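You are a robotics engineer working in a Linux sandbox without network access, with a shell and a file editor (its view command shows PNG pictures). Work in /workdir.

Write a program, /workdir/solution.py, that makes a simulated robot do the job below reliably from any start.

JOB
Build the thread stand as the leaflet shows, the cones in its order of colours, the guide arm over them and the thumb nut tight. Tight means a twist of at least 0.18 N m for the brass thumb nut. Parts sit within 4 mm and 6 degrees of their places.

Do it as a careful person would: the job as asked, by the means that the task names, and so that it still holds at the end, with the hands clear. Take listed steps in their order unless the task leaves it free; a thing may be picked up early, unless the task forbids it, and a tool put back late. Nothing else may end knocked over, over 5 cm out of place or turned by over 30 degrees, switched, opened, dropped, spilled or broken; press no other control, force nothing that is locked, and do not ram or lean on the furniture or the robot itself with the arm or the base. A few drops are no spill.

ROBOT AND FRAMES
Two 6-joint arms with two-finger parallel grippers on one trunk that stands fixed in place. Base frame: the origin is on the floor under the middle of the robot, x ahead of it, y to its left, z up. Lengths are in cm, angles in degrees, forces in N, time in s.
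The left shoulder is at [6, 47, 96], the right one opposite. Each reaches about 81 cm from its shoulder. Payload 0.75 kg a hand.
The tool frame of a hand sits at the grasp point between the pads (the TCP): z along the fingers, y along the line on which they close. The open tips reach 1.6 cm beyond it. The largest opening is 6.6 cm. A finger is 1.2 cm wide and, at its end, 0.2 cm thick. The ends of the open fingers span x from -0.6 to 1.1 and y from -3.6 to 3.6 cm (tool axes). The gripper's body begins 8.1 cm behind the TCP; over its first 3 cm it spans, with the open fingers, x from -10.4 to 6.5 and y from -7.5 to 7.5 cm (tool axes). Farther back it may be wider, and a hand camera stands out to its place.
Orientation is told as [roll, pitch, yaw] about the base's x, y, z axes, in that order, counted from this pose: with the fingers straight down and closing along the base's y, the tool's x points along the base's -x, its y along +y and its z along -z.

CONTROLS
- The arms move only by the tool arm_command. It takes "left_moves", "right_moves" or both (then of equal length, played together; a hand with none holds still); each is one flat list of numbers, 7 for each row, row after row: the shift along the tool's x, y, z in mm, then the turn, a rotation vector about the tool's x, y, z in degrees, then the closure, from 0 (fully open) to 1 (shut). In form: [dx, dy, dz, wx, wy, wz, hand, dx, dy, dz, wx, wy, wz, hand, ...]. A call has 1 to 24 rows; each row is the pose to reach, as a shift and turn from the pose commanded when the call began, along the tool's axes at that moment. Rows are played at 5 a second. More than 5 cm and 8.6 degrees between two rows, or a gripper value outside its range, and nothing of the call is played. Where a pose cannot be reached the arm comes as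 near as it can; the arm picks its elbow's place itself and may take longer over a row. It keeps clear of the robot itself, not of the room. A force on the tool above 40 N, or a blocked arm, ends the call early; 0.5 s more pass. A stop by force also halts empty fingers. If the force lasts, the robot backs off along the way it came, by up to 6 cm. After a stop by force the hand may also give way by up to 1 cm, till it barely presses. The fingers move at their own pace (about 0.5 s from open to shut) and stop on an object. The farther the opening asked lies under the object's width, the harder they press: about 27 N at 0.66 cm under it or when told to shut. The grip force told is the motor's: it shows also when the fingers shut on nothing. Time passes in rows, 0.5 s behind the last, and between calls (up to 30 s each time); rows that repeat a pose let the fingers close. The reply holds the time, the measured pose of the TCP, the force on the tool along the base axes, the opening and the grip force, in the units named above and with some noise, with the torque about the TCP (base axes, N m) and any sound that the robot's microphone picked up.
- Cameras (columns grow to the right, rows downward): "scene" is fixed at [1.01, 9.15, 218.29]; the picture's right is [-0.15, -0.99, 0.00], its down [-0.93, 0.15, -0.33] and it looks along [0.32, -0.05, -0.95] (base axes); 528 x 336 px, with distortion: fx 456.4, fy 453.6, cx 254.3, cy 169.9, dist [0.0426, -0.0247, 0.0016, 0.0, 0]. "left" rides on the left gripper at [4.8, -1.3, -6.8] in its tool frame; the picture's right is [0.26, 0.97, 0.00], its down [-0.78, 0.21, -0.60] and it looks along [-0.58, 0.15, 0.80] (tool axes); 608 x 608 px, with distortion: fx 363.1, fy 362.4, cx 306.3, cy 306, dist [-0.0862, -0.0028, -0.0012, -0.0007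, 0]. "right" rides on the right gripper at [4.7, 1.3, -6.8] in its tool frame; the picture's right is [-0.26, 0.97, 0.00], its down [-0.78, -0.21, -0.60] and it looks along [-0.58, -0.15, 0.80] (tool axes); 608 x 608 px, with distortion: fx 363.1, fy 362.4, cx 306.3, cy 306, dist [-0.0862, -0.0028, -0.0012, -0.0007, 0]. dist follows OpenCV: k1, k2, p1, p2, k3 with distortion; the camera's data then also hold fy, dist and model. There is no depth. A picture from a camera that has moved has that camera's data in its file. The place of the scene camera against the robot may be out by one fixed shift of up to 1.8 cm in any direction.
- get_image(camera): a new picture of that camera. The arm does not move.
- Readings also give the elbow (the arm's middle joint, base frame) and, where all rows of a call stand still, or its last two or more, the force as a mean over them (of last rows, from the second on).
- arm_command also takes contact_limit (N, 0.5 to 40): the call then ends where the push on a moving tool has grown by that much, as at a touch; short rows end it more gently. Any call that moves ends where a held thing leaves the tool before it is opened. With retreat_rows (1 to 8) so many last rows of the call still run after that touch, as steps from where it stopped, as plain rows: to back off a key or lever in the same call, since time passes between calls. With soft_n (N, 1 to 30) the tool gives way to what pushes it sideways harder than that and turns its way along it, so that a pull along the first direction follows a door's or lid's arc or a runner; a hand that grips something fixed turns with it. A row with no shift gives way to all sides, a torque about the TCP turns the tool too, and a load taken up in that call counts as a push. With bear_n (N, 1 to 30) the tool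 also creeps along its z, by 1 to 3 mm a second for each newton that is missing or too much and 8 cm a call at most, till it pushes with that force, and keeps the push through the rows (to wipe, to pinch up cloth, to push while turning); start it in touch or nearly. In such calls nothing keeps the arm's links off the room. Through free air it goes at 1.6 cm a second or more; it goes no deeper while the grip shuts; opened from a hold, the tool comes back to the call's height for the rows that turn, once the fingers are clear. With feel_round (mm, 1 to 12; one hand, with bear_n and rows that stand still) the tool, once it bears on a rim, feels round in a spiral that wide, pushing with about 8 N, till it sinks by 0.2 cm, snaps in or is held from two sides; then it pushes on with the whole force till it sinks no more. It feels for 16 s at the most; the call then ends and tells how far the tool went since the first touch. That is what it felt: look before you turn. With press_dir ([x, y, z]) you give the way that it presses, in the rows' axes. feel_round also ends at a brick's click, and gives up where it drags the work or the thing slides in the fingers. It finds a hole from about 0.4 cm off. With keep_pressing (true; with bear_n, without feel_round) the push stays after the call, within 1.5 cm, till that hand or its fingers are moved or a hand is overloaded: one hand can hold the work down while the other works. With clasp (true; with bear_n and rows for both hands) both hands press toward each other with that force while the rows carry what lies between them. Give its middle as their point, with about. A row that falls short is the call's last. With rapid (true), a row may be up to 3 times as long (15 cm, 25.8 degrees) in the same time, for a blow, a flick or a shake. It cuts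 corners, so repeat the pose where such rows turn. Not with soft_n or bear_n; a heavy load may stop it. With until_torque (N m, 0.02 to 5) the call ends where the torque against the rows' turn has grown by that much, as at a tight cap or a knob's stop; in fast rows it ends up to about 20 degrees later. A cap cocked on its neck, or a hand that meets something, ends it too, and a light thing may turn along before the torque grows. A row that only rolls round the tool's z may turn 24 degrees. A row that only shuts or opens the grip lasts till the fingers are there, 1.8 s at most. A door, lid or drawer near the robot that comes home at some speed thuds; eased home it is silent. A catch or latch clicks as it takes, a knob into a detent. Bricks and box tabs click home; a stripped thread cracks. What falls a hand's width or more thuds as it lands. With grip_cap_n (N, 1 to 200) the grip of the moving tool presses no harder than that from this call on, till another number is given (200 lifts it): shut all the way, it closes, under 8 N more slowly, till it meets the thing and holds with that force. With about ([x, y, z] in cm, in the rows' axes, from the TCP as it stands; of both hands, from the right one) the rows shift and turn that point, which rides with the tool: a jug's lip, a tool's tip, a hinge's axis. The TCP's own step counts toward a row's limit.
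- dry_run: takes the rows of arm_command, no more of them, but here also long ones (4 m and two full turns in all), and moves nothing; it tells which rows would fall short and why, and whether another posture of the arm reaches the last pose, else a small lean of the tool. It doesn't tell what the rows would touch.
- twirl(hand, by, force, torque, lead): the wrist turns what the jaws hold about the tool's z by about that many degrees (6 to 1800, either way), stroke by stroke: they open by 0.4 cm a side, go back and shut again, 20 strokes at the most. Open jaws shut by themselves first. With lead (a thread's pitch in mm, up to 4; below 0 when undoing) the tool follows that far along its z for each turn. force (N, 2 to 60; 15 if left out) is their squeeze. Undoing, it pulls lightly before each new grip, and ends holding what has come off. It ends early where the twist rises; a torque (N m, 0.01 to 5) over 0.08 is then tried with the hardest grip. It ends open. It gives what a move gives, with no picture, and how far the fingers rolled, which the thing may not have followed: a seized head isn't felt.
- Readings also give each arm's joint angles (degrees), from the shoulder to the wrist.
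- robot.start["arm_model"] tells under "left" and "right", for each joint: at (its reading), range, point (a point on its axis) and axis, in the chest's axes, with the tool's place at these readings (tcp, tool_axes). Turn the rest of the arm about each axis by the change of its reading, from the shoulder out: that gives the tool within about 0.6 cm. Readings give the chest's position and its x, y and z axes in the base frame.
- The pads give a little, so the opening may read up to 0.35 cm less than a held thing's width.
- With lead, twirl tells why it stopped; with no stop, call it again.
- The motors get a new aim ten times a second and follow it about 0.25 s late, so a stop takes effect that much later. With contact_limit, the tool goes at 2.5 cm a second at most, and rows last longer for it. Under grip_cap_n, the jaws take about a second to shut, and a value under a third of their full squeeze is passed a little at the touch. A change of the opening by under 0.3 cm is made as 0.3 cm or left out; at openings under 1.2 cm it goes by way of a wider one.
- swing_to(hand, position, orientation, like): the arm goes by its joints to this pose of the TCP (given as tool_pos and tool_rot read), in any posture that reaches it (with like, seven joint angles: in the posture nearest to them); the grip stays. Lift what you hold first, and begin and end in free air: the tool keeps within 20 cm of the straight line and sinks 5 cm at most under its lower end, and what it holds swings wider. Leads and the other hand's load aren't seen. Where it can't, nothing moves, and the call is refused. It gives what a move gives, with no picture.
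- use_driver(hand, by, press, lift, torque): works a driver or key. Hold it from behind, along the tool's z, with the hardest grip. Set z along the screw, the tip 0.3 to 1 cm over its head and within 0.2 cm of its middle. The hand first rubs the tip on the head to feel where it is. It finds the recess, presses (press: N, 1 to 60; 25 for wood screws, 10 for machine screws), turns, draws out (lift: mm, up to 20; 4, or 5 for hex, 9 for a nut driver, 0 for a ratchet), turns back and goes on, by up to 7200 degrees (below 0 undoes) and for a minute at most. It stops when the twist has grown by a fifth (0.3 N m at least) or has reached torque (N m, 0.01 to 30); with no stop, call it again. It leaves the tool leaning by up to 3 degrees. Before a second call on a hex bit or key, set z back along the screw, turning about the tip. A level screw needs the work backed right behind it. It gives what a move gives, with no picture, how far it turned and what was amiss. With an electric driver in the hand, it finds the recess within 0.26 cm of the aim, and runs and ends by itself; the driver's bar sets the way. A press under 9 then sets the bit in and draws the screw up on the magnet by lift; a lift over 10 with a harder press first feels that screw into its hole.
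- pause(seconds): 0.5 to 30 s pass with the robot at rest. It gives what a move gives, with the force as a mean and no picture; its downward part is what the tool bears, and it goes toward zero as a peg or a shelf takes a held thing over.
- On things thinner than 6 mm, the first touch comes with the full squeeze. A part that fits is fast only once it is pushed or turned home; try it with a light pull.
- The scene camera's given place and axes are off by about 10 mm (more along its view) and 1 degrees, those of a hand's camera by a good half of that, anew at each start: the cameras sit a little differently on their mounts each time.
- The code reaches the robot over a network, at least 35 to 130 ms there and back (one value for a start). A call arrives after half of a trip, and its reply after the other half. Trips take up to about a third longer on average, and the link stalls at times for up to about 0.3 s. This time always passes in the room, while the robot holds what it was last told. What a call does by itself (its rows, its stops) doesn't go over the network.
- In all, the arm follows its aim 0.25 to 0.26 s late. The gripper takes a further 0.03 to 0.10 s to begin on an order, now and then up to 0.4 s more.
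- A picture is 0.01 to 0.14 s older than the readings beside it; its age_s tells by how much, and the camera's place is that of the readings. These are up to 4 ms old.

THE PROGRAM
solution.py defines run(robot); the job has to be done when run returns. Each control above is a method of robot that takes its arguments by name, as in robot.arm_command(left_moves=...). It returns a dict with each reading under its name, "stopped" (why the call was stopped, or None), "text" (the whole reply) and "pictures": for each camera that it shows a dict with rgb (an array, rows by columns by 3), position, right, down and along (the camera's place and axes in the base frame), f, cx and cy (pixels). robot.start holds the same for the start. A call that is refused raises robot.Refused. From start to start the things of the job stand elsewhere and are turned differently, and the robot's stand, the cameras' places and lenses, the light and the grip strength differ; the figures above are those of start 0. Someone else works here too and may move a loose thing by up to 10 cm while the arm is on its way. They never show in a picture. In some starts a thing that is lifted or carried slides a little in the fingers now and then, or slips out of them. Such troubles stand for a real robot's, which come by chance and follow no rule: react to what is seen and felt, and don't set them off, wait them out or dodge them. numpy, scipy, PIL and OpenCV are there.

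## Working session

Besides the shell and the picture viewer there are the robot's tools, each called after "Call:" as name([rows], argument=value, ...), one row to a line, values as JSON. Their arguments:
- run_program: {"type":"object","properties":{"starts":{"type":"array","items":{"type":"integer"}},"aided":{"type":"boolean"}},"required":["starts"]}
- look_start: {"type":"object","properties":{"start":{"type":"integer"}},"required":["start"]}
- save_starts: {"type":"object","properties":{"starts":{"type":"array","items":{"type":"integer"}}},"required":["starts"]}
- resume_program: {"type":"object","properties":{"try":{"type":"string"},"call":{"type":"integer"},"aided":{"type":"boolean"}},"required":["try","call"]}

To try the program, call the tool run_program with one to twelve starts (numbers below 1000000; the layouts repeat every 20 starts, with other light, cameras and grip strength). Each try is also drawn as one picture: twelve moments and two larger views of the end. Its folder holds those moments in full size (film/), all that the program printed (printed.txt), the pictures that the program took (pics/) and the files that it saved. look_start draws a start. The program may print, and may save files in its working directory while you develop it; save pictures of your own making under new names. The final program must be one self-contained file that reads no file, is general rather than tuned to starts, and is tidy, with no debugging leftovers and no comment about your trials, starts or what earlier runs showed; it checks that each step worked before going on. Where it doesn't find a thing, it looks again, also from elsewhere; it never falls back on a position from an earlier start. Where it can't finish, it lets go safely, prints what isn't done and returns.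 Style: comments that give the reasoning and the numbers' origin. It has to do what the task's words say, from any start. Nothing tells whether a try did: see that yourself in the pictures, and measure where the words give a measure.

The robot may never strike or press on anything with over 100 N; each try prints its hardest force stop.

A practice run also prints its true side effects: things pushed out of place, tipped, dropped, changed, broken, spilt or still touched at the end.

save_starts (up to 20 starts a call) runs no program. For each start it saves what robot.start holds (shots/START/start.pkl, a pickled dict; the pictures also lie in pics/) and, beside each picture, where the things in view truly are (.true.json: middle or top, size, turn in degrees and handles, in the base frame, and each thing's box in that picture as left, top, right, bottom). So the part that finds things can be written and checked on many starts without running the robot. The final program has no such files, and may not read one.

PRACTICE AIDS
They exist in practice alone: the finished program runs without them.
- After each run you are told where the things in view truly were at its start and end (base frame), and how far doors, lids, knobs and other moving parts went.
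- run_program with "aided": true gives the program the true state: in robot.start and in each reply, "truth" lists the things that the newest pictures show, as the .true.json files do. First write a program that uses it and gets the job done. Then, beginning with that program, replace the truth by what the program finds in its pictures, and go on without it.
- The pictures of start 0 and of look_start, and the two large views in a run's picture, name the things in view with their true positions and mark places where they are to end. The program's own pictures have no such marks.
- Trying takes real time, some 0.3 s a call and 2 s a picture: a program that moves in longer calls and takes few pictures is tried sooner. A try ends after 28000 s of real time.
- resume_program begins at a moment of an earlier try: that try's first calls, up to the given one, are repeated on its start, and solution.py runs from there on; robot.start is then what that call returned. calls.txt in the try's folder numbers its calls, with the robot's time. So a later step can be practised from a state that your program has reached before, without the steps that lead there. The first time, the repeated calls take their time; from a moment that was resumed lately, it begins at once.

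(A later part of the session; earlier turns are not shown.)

```bash
cd /workdir; cat src/f_arm.py src/g_room.py src/h_plan.py
```

```text
# ---------------------------------------------------------------------------------------------
# Moving an arm. The joints are soft and stick, so commands are worked out joint by joint.
# ---------------------------------------------------------------------------------------------

class Trouble(Exception):
    """A step didn't go as planned; whoever catches it looks again and starts that step anew."""


class Slipped(Trouble):
    """The part is no longer in the hand."""


class Refusal(Trouble):
    """The robot wouldn't take a call, and nothing has moved."""


OPEN = 6.6  # the largest opening


class Arm(ArmModel):
    def __init__(self, job, side):
        super().__init__(job.belief, job.robot.start, side)
        self.job = job
        self.load, self.load_width, self.grip, self.source = None, 0.0, None, None  # the part in hand, and how it was taken
        self.views = 0  # how often the hand's camera has seen that part sit as it does
        self.eyes = []  # the places to which its camera has been sent
        self.bias = np.zeros((2, 6))  # what this arm's friction adds to band(), going down and going up
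        self.way = np.zeros(6)  # the direction in which each joint last moved
        self.command, self.synced, self.closure = self.q + self.band(self.q, self.way), False, 0.0

    def band(self, q, way):
        """How far the command has to lead each joint (degrees) to move it `way`: gravity's sag and friction,
        as fitted to the readings of free moves. The shoulder's band alone is over 2 cm wide at the tool."""
        lever = self.kin.levers(q)
        sag = np.array([0, -0.07, -0.12, 0, -0.05, 0]) - np.array([0, 1.19, 0.36, 5.5, 2.5, 0]) * lever
        friction = np.array([0.15, 0.55 + 0.58 * abs(lever[1]), 0.42, 0.22, 0.25, 0.25])
        return sag + way * friction + self.bias[(way > 0).astype(int), np.arange(6)] * np.abs(way)

    def learn(self, before, free):
        """After a free move, what the joints that moved lag their command by is their band."""
        moved = (np.abs(self.q - before) > 0.15) & (np.sign(self.q - before) == self.way)
        miss = np.where(moved, self.command - self.q - self.band(self.q, self.way), 0)
        if not self.synced:
            self.command = self.command - miss
        elif free and abs(self.q[4]) > 8 and np.abs(miss).max() < 1:
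            self.bias[(self.way > 0).astype(int), np.arange(6)] += 0.4 * miss

    def steps(self, start, end, shift, turn):
        """Joint commands from one to another, so close that the tool goes at most so far (cm, degrees) between them."""
        twist = twist_between(self.kin.forward(start), self.kin.forward(end))
        count = max(np.linalg.norm(twist[:3]) / shift, np.linalg.norm(twist[3:]) / (turn * DEG), np.abs(end - start).max() / (2.5 * turn))
        return list(np.linspace(start, end, math.floor(count) + 2)[1:])

    def play(self, commands, **options):
        """Run through joint commands, a row each (more where one would be too long), and give the reply."""
        commands = [step for a, b in zip([self.command] + commands, commands) for step in self.steps(a, b, 4.2, 7.8)]
        for first in range(0, len(commands), 24):
            start, rows = self.kin.forward(self.command), []
            for command in commands[first:first + 24]:
                step = inv(start) @ self.kin.forward(command)
                rows += [*step[:3, 3] * 10, *rotvec(step[:3, :3]) / DEG, self.closure]
            reply = self.job.call("arm_command", **{self.side + "_moves": [float(v) for v in rows]}, **options)
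            self.command = command
            if reply["stopped"]:
                self.stopped(reply)
        return reply

    def stopped(self, reply):
        """A call that ends early leaves the command near where the tool is; the next swing sets it anew."""
        self.command, self.synced = self.q + self.band(self.q, self.way), False
        self.check_grip()
        raise Trouble(f"the {self.side} arm was stopped: {reply['stopped']}")

    def check_grip(self):
        if self.load and self.width < self.load_width - min(0.6 * self.load_width, 0.8):
            raise Slipped(f"the {self.load.kind.name} slipped out of the {self.side} hand")

    def joints_along(self, A, B, like, splits=2):
        """The joints at pose B, led up to by those on the way from A where a joint has far to go."""
        q = self.joints_for(B, like)
        if q is not None and np.abs(q - like).max() < 14:
            return [q]
        if q is None or not splits:
            raise Trouble(f"the {self.side} arm can't follow the path")
        half = nudged(A, twist_between(A, B) / 2)
        first = self.joints_along(A, half, like, splits - 1)
        return first + self.joints_along(half, B, first[-1], splits - 1)

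    def follow(self, poses, free=True, rest=1, **options):
        """Lead the tool through true poses, one a row. A joint that has to turn round first gets a row in
        which only its command crosses the band, so that all joints start together and the path is straight."""
        before, path = self.q, [self.q]
        for A, B in zip([self.tool] + poses, poses):
            path += self.joints_along(A, B, path[-1])
        path, commands, command, way = np.array(path), [], self.command.copy(), self.way.copy()
        anchor = path[0].copy()  # where each joint is held by friction
        for k in range(1, len(path)):
            ahead = path[min(k + 2, len(path) - 1)] - anchor
            moving = np.abs(ahead) > 0.025
            turned = moving & (np.sign(ahead) != way)
            way = np.where(moving, np.sign(ahead), way)
            if turned[1]:
                commands.append(np.where(moving, anchor + self.band(anchor, 0.9 * way), command))
            command = np.where(moving, path[k] + self.band(path[k], way), command)
            anchor = np.where(moving, way * np.maximum(way * path[k], way * anchor), anchor)
            commands.append(command)
        self.way = way
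        reply = self.play(commands + commands[-1:] * rest, **options)
        self.learn(before, free)
        return reply

    def line(self, goal, speed=8.0, **options):
        """Go straight to a true pose at `speed` cm a second."""
        start = self.tool
        twist = twist_between(start, goal)
        rows = math.ceil(max(np.linalg.norm(twist[:3]) / (speed / 5), np.linalg.norm(twist[3:]) / (4 * DEG), 1))
        return self.follow([nudged(start, twist * k / rows) for k in range(1, rows + 1)], **options)

    def miss(self, goal, point=(0, 0, 0)):
        """The twist that still parts the tool from a goal, told at a point of the tool's frame."""
        at = pose(None, point)
        return twist_between(self.tool @ at, goal @ at)

    def settle(self, goal, within=0.1, point=(0, 0, 0), speed=8.0, tries=4):
        """Go to a pose, and correct by the readings. Height counts less: it is the loosest and matters least.
        Where a correction gains little, friction is higher than reckoned, and the next one aims beyond the goal."""
        aim, last = goal, np.inf
        for _ in range(tries):
            self.line(aim, speed)
            miss = np.linalg.norm(self.miss(goal, point) * [1, 1, 0.4, 8, 8, 8])
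            if miss < within:
                return
            if 0.7 * last < miss < 0.6:
                aim = nudged(aim, 0.7 * self.miss(goal))
            last = miss

    def swing_command(self, q, start):
        way = np.where(np.abs(q - start) > 0.05, np.sign(q - start), self.way)
        return q + self.band(q, way), way

    def swing(self, q, splits=3):
        """Go by the joints. A swing that the robot refuses as a whole is asked for in halves."""
        before = self.q
        command, way = self.swing_command(q, before)
        if self.synced and min(before[2], q[2]) < 42 and min(before[4], q[4]) > 10:
            # A stretched arm reads its own friction and inertia as a great force, so it goes slowly, in rows.
            self.way = way
            self.play(self.steps(self.command, command, 2.4, 6) + [command])
            return self.learn(before, False)
        T = self.kin.forward(command)
        try:
            reply = self.job.call("swing_to", hand=self.side, position=T[:3, 3].tolist(), orientation=to_rpy(T[:3, :3]).tolist(),
                                  like=np.insert(command, 2, 0).tolist())
        except Refusal:
            if not splits:
                raise
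            self.swing((before + q) / 2, splits - 1)
            return self.swing(q, splits - 1)
        self.command, self.way, self.synced = command, way, True
        if reply["stopped"]:
            self.stopped(reply)
        self.learn(before, False)

    def set_opening(self, width, **options):
        """The fingers take 0.5 s for their whole way and may start 0.5 s late: three rows and the call's tail."""
        closure = float(np.clip(1 - width / OPEN, 0, 1))
        if abs(closure - self.closure) > 0.01 or options:
            self.closure = closure
            self.play([self.command] * 3, **options)


# ---------------------------------------------------------------------------------------------
# Clearance: the arm as balls (x, y, z, radius), everything else as upright rounded boxes
# ---------------------------------------------------------------------------------------------

def block_balls(x0, x1, y0, y1, z0, z1):
    low, high = np.array([x0, y0, z0]), np.array([x1, y1, z1])
    inset = (high - low).min() / 2
    rows = [np.linspace(a + inset, b - inset, math.ceil((b - a - 2 * inset) / inset - 1e-6) + 1) for a, b in zip(low, high)]
    return [(*centre, 1.2 * inset) for centre in itertools.product(*rows)]


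def finger_balls():
    """Rows of balls across the finger, which tapers to an edge 1 cm wide and 0.17 cm thick."""
    balls = []
    for z in (1.5, 1.05, 0.5, -0.15, -0.9, -1.8, -2.8, -4.0, -5.3, -6.8):
        x0, x1, y0, y1 = (np.interp(z, [-8.1, -5.5, 1.65], v) for v in ([-1.9, -2.7, -0.16], [1.9, 2.7, 0.83], [0.3, 0.4, 0], [2.8, 3.1, 0.17]))
        r = (y1 - y0) / 2
        balls += [(x, y0 + r, z, r + 0.03) for x in np.linspace(x0 + 0.8 * r, x1 - 0.8 * r, 4)]
    return np.array(balls)


FINGER_BALLS = finger_balls()
BODY_BALLS = np.array([ball for block in HAND_BLOCKS for ball in block_balls(*block)])
LINK_RADIUS = 4.2  # of the arm's links with their motors


def hand_balls(tool, width):
    """The balls of the fingers, then those of the hand's body."""
    finger = FINGER_BALLS + [0, width / 2, 0, 0]
    balls = np.vstack([finger, finger * [1, -1, 1, 1], BODY_BALLS])
    return np.c_[apply(tool, balls[:, :3]), balls[:, 3]]


def link_balls(arm, q):
    """The tool's pose, and the balls of the forearm and the upper arm's far half."""
    tool, points, _ = arm.kin.chain(q + arm.errors[arm.ZEROS])
    shoulder, elbow, wrist = apply(arm.mount(), points[[1, 2, 4]])
    centres = np.vstack([np.linspace(wrist, elbow, 7), np.linspace(elbow, shoulder, 7)[1:4]])
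    return arm.mount() @ tool, np.c_[centres, np.full(len(centres), LINK_RADIUS)]


def arm_balls(arm, q, width):
    """A coarse stand-in for a whole arm, for the other one to keep clear of."""
    tool, links = link_balls(arm, q)
    fingers, body = np.split(hand_balls(tool, width), [2 * len(FINGER_BALLS)])
    return np.vstack([fingers[3::4], body, links])


class Room:
    """What an arm has to keep clear of. Gaps are given less the margin that each sort of neighbour needs."""
    TRUNK = cuboid(-25, 12, -62, 62, -BENCH_HEIGHT, 14)  # the robot's own stand, below the shoulders

    def __init__(self, scene, but=(), balls=None, to_come=(), surroundings=True):
        placed = [(thing.kind, thing.place) for thing in scene.things if thing not in but and not thing.holder]
        solids = [(place @ frame, size) for kind, place in [*placed, *to_come] for frame, size in kind.solids]
        solids += scene.unknown_solids() * surroundings + [self.TRUNK]
        back = np.array([inv(frame) for frame, _ in solids])
        self.turn, self.shift = back[:, :3, :3].reshape(-1, 3), back[:, :3, 3]
        self.size, self.balls = np.array([size for _, size in solids], float), balls

    def distances(self, balls):
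        """From each ball to the nearest solid."""
        local = np.abs((balls[:, :3] @ self.turn.T).reshape(len(balls), -1, 3) + self.shift) - self.size[:, :3]
        x, y, z = local[..., 0], local[..., 1], local[..., 2]
        side = np.hypot(np.maximum(x, 0), np.maximum(y, 0)) + np.minimum(np.maximum(x, y), 0) - self.size[:, 3]
        return (np.hypot(np.maximum(side, 0), np.maximum(z, 0)) + np.minimum(np.maximum(side, z), 0)).min(1) - balls[:, 3]

    def gap(self, arm, q, width, load=None, tips_low=False):
        """The least room left round the arm and its load, given as points in the tool's frame."""
        tool, links = link_balls(arm, q)
        balls = np.vstack([hand_balls(tool, width), links] + ([] if load is None else [np.c_[apply(tool, load), np.full(len(load), 0.2)]]))
        floor = balls[:, 2] - balls[:, 3]
        body = slice(2 * len(FINGER_BALLS), 2 * len(FINGER_BALLS) + len(BODY_BALLS) + len(links))
        gaps = np.minimum(self.distances(balls), np.inf if tips_low else floor)
        # The body is known less well than the fingers, and swings wider for the same error.
        gaps[body] = np.minimum(gaps[body], floor[body]) - 0.4
        gap = gaps.min()
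        if self.balls is not None:  # 3 cm between the arms keeps the robot's own guard from stepping in
            mine = np.vstack([balls[3:body.start:4], balls[body.start:]])
            gap = min(gap, (np.linalg.norm(mine[:, None, :3] - self.balls[:, :3], axis=2) - mine[:, 3:] - self.balls[:, 3]).min() - 3)
        return gap


def allowed(arm, q):
    """Inside the joints' ranges with room for the bands, and not so stretched that the elbow loses its say."""
    return q is not None and q[2] > 17 and (q > arm.kin.range[:, 0] + 4).all() and (q < arm.kin.range[:, 1] - 4).all()


def outline_points(thing):
    points = thing.kind.shape.points
    return apply(thing.place, points[::max(len(points) // 90, 1)])


def route(arm, goal, room, rng):
    """Joint waypoints to `goal` with 2 cm to spare (less only near tight ends), or None."""
    load = outline_points(arm.load) if arm.load else None
    start = arm.q

    def gap(q):
        return room.gap(arm, q, arm.width, load)

    ends = [(arm.true_pose(q)[:3, 3], gap(q)) for q in (start, goal)]

    def clear(a, b):
        first = arm.command if a is start else a + arm.band(a, np.sign(a - start))
        last, way = arm.swing_command(b, a)
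        steps = math.ceil(np.abs((b - a) * [1, 1, 0.8, 0.3, 0.35, 0.2]).max() / 1.5) + 1
        for s in sorted(np.arange(1, steps) / steps, key=lambda s: abs(s - 0.5)):
            # Friction holds a joint until its command has crossed the band.
            q = first + s * (last - first) - (last - b)
            q = np.where((q - a) * way > 0, q, a)
            here = arm.true_pose(q)[:3, 3]
            if gap(q) < min([2.0] + [end_gap - 0.25 * abs(end_gap) + 0.25 * np.linalg.norm(here - end) - 0.05 for end, end_gap in ends]):
                return False
        return True

    def lifted(q, height):
        T = arm.true_pose(q)
        for back in (0, 4, 8, 14):
            via = arm.joints_for(pose(T[:3, :3], T[:3, 3] + UP * height - back * unit((T[:3, 3] - arm.kin.shoulder) * [1, 1, 0])), q)
            if allowed(arm, via):
                return via
        return q

    options = [[]] + [[lifted((start + goal) / 2, h)] for h in (5, 10, 16)]
    for a, b in sorted(itertools.product((0, 4, 9, 16, 24), repeat=2), key=sum)[1:]:
        options.append([lifted(q, h) for q, h in ((start, a), (goal, b)) if h])
    for _ in range(60):
        middle = (start + goal) / 2 + rng.normal([0, -15, 5, 0, 0, 0], [18, 12, 18, 10, 15, 10])
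        if allowed(arm, middle):
            options.append([lifted(start, rng.uniform(2, 14)), middle, lifted(goal, rng.uniform(2, 14))])
    for vias in options:
        path = [start] + vias + [goal]
        if all(gap(via) > 0.5 for via in vias) and all(clear(a, b) for a, b in zip(path, path[1:])):
            return path[1:]
    return None


# ---------------------------------------------------------------------------------------------
# Planning: which arm takes a part, by what grip, with what tilt and heading
# ---------------------------------------------------------------------------------------------

PAD = np.array([0.33, 0.0, 1.0])  # middle of the pads' ends in the tool's frame, 0.65 cm behind the tips
SLACK = 1.5  # how much wider than a part the fingers open round it


class Grip:
    """The pads' place on a part, its width there, and the hand's heading against the part (None: any)."""

    def __init__(self, point, width, facing=None, cost=0.0):
        self.point, self.width, self.facing, self.cost = np.array(point, float), width, facing, cost

    def tool(self, place, heading, tilt):
        R = grip_axes(heading, tilt)
        return pose(R, apply(place, self.point) - R @ PAD)


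# The finger tips stay 0.3 cm above whatever lies under them. Tall parts are taken near the top, from
# where they hang straight; the guide arm as near to its hub and to its weight's middle as reach allows.
GRIPS = {
    SPINDLE: [Grip((0, 0, 8.2), 0.8)],
    DISH: [Grip((0, 0, 1.35), 2.0)],
    SLEEVE: [Grip((0, 0, 2.1), 2.95)],
    CONE: [Grip((0, 0, 7.4), 4.4)],
    NUT: [Grip((0, 0, 1.1), 2.74)],
    MAST: [Grip((0, 0, 17.6), 1.2, 0), Grip((0, 0, 20.1), 0.78, 0, 0.5)] + [Grip((0, 0, 21.5), 0.58, f, 2.0) for f in (30, 45, 60)],
    GUIDE: [Grip((-3.3, 0, 1.05), 1.2, f) for f in (0, 180)] + [Grip((0, 0, 1.2), 2.4, f, 0.3) for f in (0, 180)]
    + [Grip((-SOCKET_X, y, 1.05), 1.4, f, 0.5 + 0.15 * abs(y)) for y in (-5, -2.2, 2.2, 5) for f in (90, -90)],
}
TILTS = (0, 10, 20, 28, 36, 43, 50, 56, 64, 72)


class Seat:
    """Where a part is to go: `height` up the axis of a frame on its parent (of the room, without one).
    At each of the `entries`, the highest first, its foot has to find a hole or a peg."""

    def __init__(self, parent, frame, height, *entries):
        self.parent, self.frame, self.height, self.entries = parent, frame, height, entries
        self.entry = max(entries, default=height)

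    def at(self, height):
        return (self.parent.world if self.parent else np.eye(4)) @ self.frame @ pose(None, UP * height)

    @property
    def place(self):
        return self.at(self.height)

    def linked(self):
        return self.parent.frame(self.frame @ pose(None, UP * self.height))


class Stance:
    """A way to come straight down on a place with a grip."""

    def __init__(self, arm, grip, heading, tilt, joints, cost):
        self.arm, self.grip, self.heading, self.tilt, self.joints, self.cost = arm, grip, heading, tilt, joints, cost


def stance(arm, room, grip, place, heading, tilt, rise):
    """Judge one way to stand over a place, from the grip itself up to `rise`; None if it won't do."""
    tool, joints = grip.tool(place, heading, tilt), []
    for height in np.linspace(0, rise, math.ceil(rise / 3) + 1):
        joints.append(arm.joints_for(raised(tool, height), joints[-1] if joints else None))
        if not allowed(arm, joints[-1]):
            return None
    joints = np.array(joints)
    straight, stretch = np.abs(joints[:, 4]).min(), joints[:, 2].min()
    # With the wrist nearly straight, two of its joints would have to whirl to keep the tool's axes.
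    if straight < 9 or np.abs(np.diff(joints, axis=0)).max() > 22:
        return None
    gap = np.inf
    for q in joints:
        gap = min(gap, room.gap(arm, q, grip.width + SLACK, tips_low=True))
        if gap < 0.15:
            return None
    cost = (tilt / 45) ** 2 + 3 * max(1.3 - gap, 0) ** 2 + max(30 - stretch, 0) / 12 + max(20 - straight, 0) / 12
    return Stance(arm, grip, heading, tilt, joints, cost + np.abs(joints[0, [3, 5]]).sum() / 250)


def best_stance(arm, room, kind, grip, place, tilt, rise):
    if grip.facing is None:
        headings = bearing(place[:3, 3] - arm.kin.shoulder) + np.arange(-100, 101, 12.5)
    else:
        headings = bearing(place[:3, 0]) + grip.facing + np.arange(0, 360, kind.symmetry)
    options = (stance(arm, room, grip, place, heading, tilt, rise) for heading in headings)
    return min(filter(None, options), key=lambda option: option.cost, default=None)


def stances(arms, room, kind, place, seat=None):
    """The best stance over a place for each arm, grip and tilt that has one."""
    found = {}
    for arm, grip, tilt in itertools.product(arms, GRIPS[kind], TILTS):
        found[arm, grip, tilt] = best_stance(arm, room, kind, grip, place, tilt, max(hover(kind, grip), clearing(seat)))
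    return {key: option for key, option in found.items() if option}


def best_carry(taking, giving):
    """The cheapest pair of stances that share arm, grip and tilt, so that the part stays upright."""
    pairs = [(taking[key].cost + giving[key].cost + key[1].cost, taking[key], giving[key]) for key in taking if key in giving]
    return min(pairs, key=lambda pair: pair[0], default=(np.inf, None, None))


def hover(kind, grip):
    """How far above its grip the hand waits, with the finger tips 2.8 cm over the part."""
    return kind.height - grip.point[2] + 3.5


def clearing(seat):
    """How far a part has to rise to be 2 cm clear of its seat."""
    return 2 + (seat.entry - seat.height if seat else 0)


def sweep(arm, room, grip, place, tilt):
    """The headings, highest first, through which a tilted hand can swing round an upright axis."""
    middle = bearing(place[:3, 3] - arm.kin.shoulder)

    def within_reach(heading):
        joints = [arm.joints_for(raised(grip.tool(place, heading, tilt), height)) for height in (0, 1)]
        return all(allowed(arm, q) and q[2] > 24 and abs(q[4]) > 14 and room.gap(arm, q, grip.width + SLACK) > 1 for q in joints)

    sides = [list(itertools.takewhile(within_reach, middle + way * np.arange(0, 70, 3.5))) for way in (1, -1)]
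    return np.array(sides[0][:0:-1] + sides[1])
```

```bash
cd /workdir; cat dev/m7.py; cat dev/dbg.py; cat dev/ed.py; ls; ls runs* 2>/dev/null | tail -40
```

```text
def main(robot):
    self = job = Job(robot)
    Job.clear_ahead = lambda self, kind: None
    job.persist(lambda: job.scene.all(MAST), job.survey, 3)
    for kind in (MAST, GUIDE, NUT): job.install(kind)
    job.call("pause", seconds=0.5); checkpoint("tighten", job)
    scene, seat = self.scene, self.seats[NUT][0]
    nut, grip, home = self.occupant(seat), Grip((0, 0, 1.2), 2.74), MAST_SHOULDER + HUB_TOP
    room = Room(scene, self.touched_at(seat))
    options = [(sweep(arm, room, grip, seat.at(home), tilt), arm, tilt) for arm in self.arms for tilt in TILTS]
    options = [(headings, arm, tilt) for headings, arm, tilt in options
               if len(headings) > 4 and stance(arm, room, grip, nut.place, np.median(headings), tilt, hover(NUT, grip))]
    say([(a.side, t, round(h.min()), round(h.max())) for h, a, t in options])
    headings, arm, tilt = [o for o in options if o[1].side == "right" and o[2] == 43][0]
    middle, stroke = np.median(headings), headings[::2]
    V = [0.2, 0.0, 43]
    def at(heading, height=0.0): return pose(None, rz(heading)[:, 0] * V[0]) @ raised(grip.tool(nut.place, heading, V[2]), height + V[1])
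    def turn_to(heading, height=0.0, **options):
        now = bearing(-arm.tool[:3, 0] + arm.tool[:3, 2])
        count = math.ceil(abs(wrapped(heading - now)) / 7 + 0.01)
        r = arm.follow([at(now + wrapped(heading - now) * k / count, height * min(k / 3, 1)) for k in range(1, count + 1)], **options)
        lever = (arm.tool[:3, 3] - nut.place[:3, 3]) / 100
        return r[arm.side + "_torque"][2] + np.cross(lever, r[arm.side + "_wrist_force"])[2]
    self.park(self.other(arm))
    self.travel(arm, arm.joints_for(at(middle, hover(NUT, grip))))
    arm.set_opening(grip.width + SLACK, grip_cap_n=27)
    self.look(arm)
    arm.settle(at(middle), 0.1, PAD, speed=5)
    last = [None]
    def look_again():
        scene.jostle(seat.parent)
        nut.loosen(spread([0, 0, 0.1], 0)); self.sees(nut, arm)
        t = [t for t in REC[0].log[-1][2]["truth"] if "nut" in t["name"]][0]
        d = 0 if last[0] is None else wrapped(t["yaw"] - last[0]); last[0] = t["yaw"]
        return self.offset(nut, seat)[0][2] - home, d
    def one(shut, gap, marks, idle=0):
        arm.settle(at(marks[0]), 0.15, PAD, tries=2)
        if shut: arm.set_opening(0)
        M, W, X = [], [arm.width], []
        try:
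            for h in marks[1:]:
                M.append(turn_to(h, free=not shut)); W.append(arm.width)
                X.append(rz(h).T @ arm.miss(at(h), PAD)[:3])
        except Trouble as e:
            say("STROKE trouble", e); M += [0] * (len(marks) - 1 - len(M))
            arm.set_opening(grip.width + SLACK); arm.swing(arm.joints_for(at(marks[len(W)], 0.5)))
        g = REC[0].log[-1][2]["right_grasp_force"]
        arm.set_opening(grip.width + SLACK)
        turn_to(marks[0])
        gap, d = look_again()
        say("STROKE", shut, V, np.array(M) - idle, "w %.2f %.2f g%.0f" % (W[0], W[-1], g), "gap %.2f turned %.0f" % (gap, d), *(np.array(X).T if len(marks) > 4 and shut else ()))
        return gap, d, M
    turn_to(stroke[0]); gap, d = look_again()
    for k in range(25):
        V[1] = -0.1 - max(gap, 0) * 0.7
        gap, d, M = one(1, gap, [stroke[0], middle, stroke[-1]])
        if abs(d) < 90 and gap < 0.25: break
    marks = middle + np.linspace(35, -35, 6)
    turn_to(marks[0])
    for tilt, variants in ((43, [(0, 0, 27), (0.25, -0.15, 27), (0.5, -0.15, 27), (0, 0, 200), (0.25, -0.15, 200), (0.5, -0.15, 200)]), (50, [(0.3, -0.15, 200), (0.7, -0.15, 200)]), (28, [(0, -0.15, 200)])):
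        V[:] = 0.2, 0, tilt
        if tilt == 28: marks = middle + np.linspace(28, -28, 5)
        arm.settle(at(marks[0]), 0.15, PAD)
        idle = np.mean([one(0, gap, marks)[2] for _ in range(2)], 0)
        for f, h, cap in variants:
            V[:2] = f, h
            arm.set_opening(grip.width + SLACK, grip_cap_n=cap)
            say("STROKE cap", cap)
            for _ in range(2): one(1, 0, marks, idle)
    turn_to(middle)
    arm.line(at(middle, hover(NUT, grip)))
    self.park(arm)
import pickle, time, traceback, os
np.set_printoptions(precision=2, suppress=True, linewidth=200)
LOG = open("dbg.txt", "w")
def say(*a): print(*a, file=LOG, flush=True)
class Rec:
    def __init__(self, robot):
        self._r = robot; self.start = robot.start; self.Refused = robot.Refused; self.pics = 0
        self.log = [("start", {}, self._strip(robot.start))]
    def _strip(self, r):
        r = dict(r)
        if r.get("pictures"): r["pictures"] = {c: {k: v for k, v in p.items() if k != "rgb"} for c, p in r["pictures"].items()}
        return r
    def __getattr__(self, name):
        f = getattr(self._r, name)
        def call(**kw):
            try: r = f(**kw)
            except self.Refused as e:
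                self.log.append((name, kw, {"refused": str(e)})); say("REFUSED", name, e); raise
            self.log.append((name, kw, self._strip(r)))
            if r.get("stopped"): say("STOPPED", r["stopped"])
            snd = [l for l in r.get("text", "").splitlines() if "sound" in l.lower() or "heard" in l.lower()]
            if snd: say("SOUND", snd)
            return r
        return call
REC = [None]
BASE_CALL = [0]
def nth(): return sum("refused" not in l[2] for l in REC[0].log) - 1 + BASE_CALL[0]
def wrap(cls, name, before=None, after=None):
    f = getattr(cls, name)
    def g(self, *a, **k):
        if before: before(self, *a, **k)
        try: r = f(self, *a, **k)
        except Trouble as e:
            if not getattr(e, "told", 0): e.told = 1; say("TROUBLE in", name, nth(), type(e).__name__, e)
            raise
        if after: after(self, r, *a, **k)
        return r
    setattr(cls, name, g)
def tag(t): return t if isinstance(t, str) else t.kind.name[:4] + str(t.slot.start // 6 - 8)
def dbg_overlay(shot):
    im = shot.view.rgb.astype(np.uint8)
    for t, f in shot.fits.items():
        if not hasattr(f, "edges"): continue
        ok = t in shot.seen or t == "fingers"
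        for p, s in list(zip(f.edges.motion(f.place)[0], f.edges.support))[::2]:
            cv2.circle(im, tuple(np.round(p * 8).astype(int)), 5, ((0, 255, 0) if s > .4 else (255, 0, 0)) if ok else (0, 120, 255), -1, cv2.LINE_AA, 3)
    return np.ascontiguousarray(im[::-1, ::-1, ::-1])
SHOTS, LAST = [0], []
def after_take_in(sc, r, shot):
    LAST[:] = LAST[-1:] + [(shot, SHOTS[0] + 1)]
    SHOTS[0] += 1; cv2.imwrite("o%03d.jpg" % SHOTS[0], dbg_overlay(shot), [cv2.IMWRITE_JPEG_QUALITY, 88])
    if not shot.arm.load and not any(a.load for a in sc.arms) or shot.missed: say("    o%d %s" % (SHOTS[0], shot.arm.side[0]), " ".join("%s%s %.2f/%.2f/%.0f/%.1f" % ("+" if t in shot.seen else "-", tag(t), f.support, f.contrast, f.blur, getattr(f, "surprise", 9))
        for t, f in shot.fits.items() if t != "fingers" and f.in_view and t in sc.things and (t.holder or t in shot.missed or (t in shot.seen and f.surprise > 3.5))))
wrap(Scene, "take_in", after=after_take_in)
def state(arm):
    r = [l[2] for l in REC[0].log[-4:] if "clock" in l[2] and arm.side + "_width" in l[2]]
    r = r[-1] if r else None
    return "" if r is None else "t%.0f F%s M%s w%.2f g%.0f" % (r["clock"], r[arm.side + "_wrist_force"], r[arm.side + "_torque"], r[arm.side + "_width"], r[arm.side + "_grasp_force"])
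def after_line(arm, r, goal, *a, **k):
    m = arm.miss(goal, arm.load.place[:3, 3] if arm.load else PAD); say("   #%d line %s z%.1f miss" % (nth(), arm.side[0], goal[2, 3]), m[:3], m[3:] / DEG, state(arm))
wrap(Arm, "line", after=after_line)
wrap(Arm, "swing", after=lambda arm, r, q, *a: say("   #%d swing %s" % (nth(), arm.side[0]), np.round(q), "miss", arm.q - q))
wrap(Arm, "set_opening", after=lambda arm, r, w, **k: say("   #%d open %s %.1f" % (nth(), arm.side[0], w), state(arm)))
def after_check(job, r, arm, *a, **k):
    t = arm.load; ax = t.place[:3, 2]
    for sh, n in LAST[-2:]:
        if t in sh.fits: cv2.imwrite("o%03d.jpg" % n, dbg_overlay(sh), [cv2.IMWRITE_JPEG_QUALITY, 88])
    say("   held #%d" % nth(), " ".join("o%d%s%s%.2f/%.0f/%.1f" % (n, sh.arm.side[0], "+" if t in sh.seen else "-", sh.fits[t].support, getattr(sh.fits[t], "blur", 0), sh.fits[t].surprise) for sh, n in LAST[-2:] if t in sh.fits), apply(t.place, arm.grip.point), "pitch %.1f roll %.1f" % (math.degrees(math.atan2(-ax[0], -ax[2])), math.degrees(math.asin(ax[1]))), "sd", np.sqrt(np.diag(job.belief.cov)[t.slot][:3]))
wrap(Hands, "check_load", after=after_check)
wrap(Hands, "offset", after=lambda job, r, t, s: say("   offset", r[0], "lean %.1f" % r[1], "yaw %.1f" % wrapped(bearing((inv(s.at(0)) @ t.world)[:3, 0]), t.kind.symmetry or 1e-9), "entry %.2f height %.2f" % (s.entry, s.height)))
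wrap(Hands, "take", before=lambda job, t, s, *a, **k: say("TAKE #%d" % nth(), tag(t), t.place[:3, 3], s.arm.side, "tilt", s.tilt, "heading %.0f" % s.heading, "grip", s.grip.point, "cost %.1f" % s.cost, "cpu %.0f" % time.process_time()))
wrap(Hands, "put", before=lambda job, seat, s, *a, **k: say("PUT #%d" % nth(), seat.place[:3, 3], "heading %.0f" % s.heading, "cost %.1f" % s.cost, "watcher", bool(job.watcher)))
wrap(Scene, "has_jumped", after=lambda sc, r, shots, t, j: r and say("JUMP #%d" % nth(), tag(t)))
wrap(Hands, "watch_anew", before=lambda job, seat, s: say("ANEW #%d" % nth(), job.blind_side(s.arm.load, seat)), after=lambda job, r, seat, s: say("   now", job.blind_side(s.arm.load, seat), bool(job.watcher)))
wrap(Hands, "line_up", before=lambda job, seat, s, h, aside: say("  LINEUP #%d" % nth(), aside))
for _n in ("enter", "travel"): wrap(Hands, _n)
def _ck(job, kind): job.call("pause", seconds=0.5); checkpoint(kind.name.split()[-1], job); say("HUES", job.scene.leaflet_hues, [unit(c.hue + 1e-9) for c in job.scene.all(CONE)]) if kind is SPINDLE else None
wrap(Job, "install", before=_ck)
def _tg(job): job.call("pause", seconds=0.5); checkpoint("tighten", job)
wrap(Job, "tighten", before=_tg)
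wrap(Job, "lose", before=lambda job, t: say("LOSE", tag(t), t.world[:3, 3]))
wrap(Job, "best_relay", after=lambda job, r, t, *a, **k: say("RELAY", tag(t), t.place[:3, 3], "%.1f" % r[0], r[1] and r[1].place[:3, 3]))
wrap(Thing, "move_to", before=lambda t, p, *a: None if t.holder else say("MOVED", tag(t), t.place[:3, 3], p[:3, 3]))
wrap(Arm, "follow", after=lambda arm, r, poses, **k: say("   #%d follow %s" % (nth(), arm.side[0]), state(arm)) if not arm.load and k.get("free") is False and len(poses) > 4 else None)
real_run = run
def main(robot): real_run(robot)
_print = print
def print(*a, **k):
    if "file" not in k: say("PRINT #%d" % nth(), *a); _print("#%d" % nth(), *a)
    else: _print(*a, **k)
def run(robot):
    REC[0] = Rec(robot)
    try: main(REC[0])
    except Exception as e:
        tb = " < ".join("%s:%d" % (f.name, f.lineno) for f in traceback.extract_tb(e.__traceback__)[::-1] if f.name != "g")
        say("CRASH", repr(e), tb); print("CRASH", repr(e), tb)
    finally:
        pickle.dump(REC[0].log, open("log.pkl", "wb")); say("END calls", nth(), "pics", SHOTS[0], "cpu %.0f" % time.process_time())
class _P(pickle.Pickler):
    def persistent_id(self, o):
        if isinstance(o, Kind): return ("kind", [k for k, v in globals().items() if v is o and k.isupper()][0])
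        if isinstance(o, Grip):
            for k, gs in GRIPS.items():
                if o in gs: return ("grip", self.persistent_id(k)[1], gs.index(o))
        if isinstance(o, Rec): return ("robot",)
        if isinstance(o, type) and o.__module__ == __name__: return ("cls", o.__name__)
class _U(pickle.Unpickler):
    def persistent_load(self, p):
        return REC[0] if p[0] == "robot" else GRIPS[globals()[p[1]]][p[2]] if p[0] == "grip" else globals()[p[1]]
def checkpoint(name, *objs):
    with open("ck_%s.pkl" % name, "wb") as f: _P(f).dump(objs)
    say("CHECKPOINT", name, "call", nth())
def restore(path, call): BASE_CALL[0] = call; return _U(open(path, "rb")).load()
os.makedirs("snap", exist_ok=True)
SEAT = [None]
def _snap(job, arm, watcher=None, *a, **k):
    with open("snap/%d.pkl" % nth(), "wb") as f: _P(f).dump((job, arm, watcher, a, k, SEAT[0], SHOTS[0]))
wrap(Hands, "check_load", before=_snap)
wrap(Hands, "put", before=lambda job, seat, *a, **k: SEAT.__setitem__(0, seat))
wrap(Hands, "take", before=lambda job, *a, **k: SEAT.__setitem__(0, None))
def sub(f,a,b,n=1):
    p='/workdir/src/'+f if f[1]=='_' else '/workdir/dev/'+f
    s=open(p).read(); assert s.count(a)>=1,(f,a); assert n==0 or s.count(a)==n,(f,a,s.count(a)); open(p,'w').write(s.replace(a,b))
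def between(f,a,b,new):
    """replace from the start of a up to (not including) b"""
    p='/workdir/src/'+f; s=open(p).read(); i=s.index(a); j=s.index(b,i+1) if b else len(s); open(p,'w').write(s[:i]+new+s[j:])
__pycache__
dev
layouts.txt
pics
runs
shots
solution.py
src
start0
v
003_start9
004_start0
004_start7
004_start9
005_start9
006_start23
006_start26
006_start32
006_start33
006_start35
006_start37
007_start9
008_start9
009_start9
010_start9
011_start9
012_start9
013_start9
014_start9
015_start9
016_start41
016_start44
016_start48
017_start41
017_start42
017_start44
017_start47
017_start48
017_start50
017_start51
017_start53
018_start41
019_start41
019_start42
020_start41
020_start42
021_start41
022_start41
023_start41
023_start9
```

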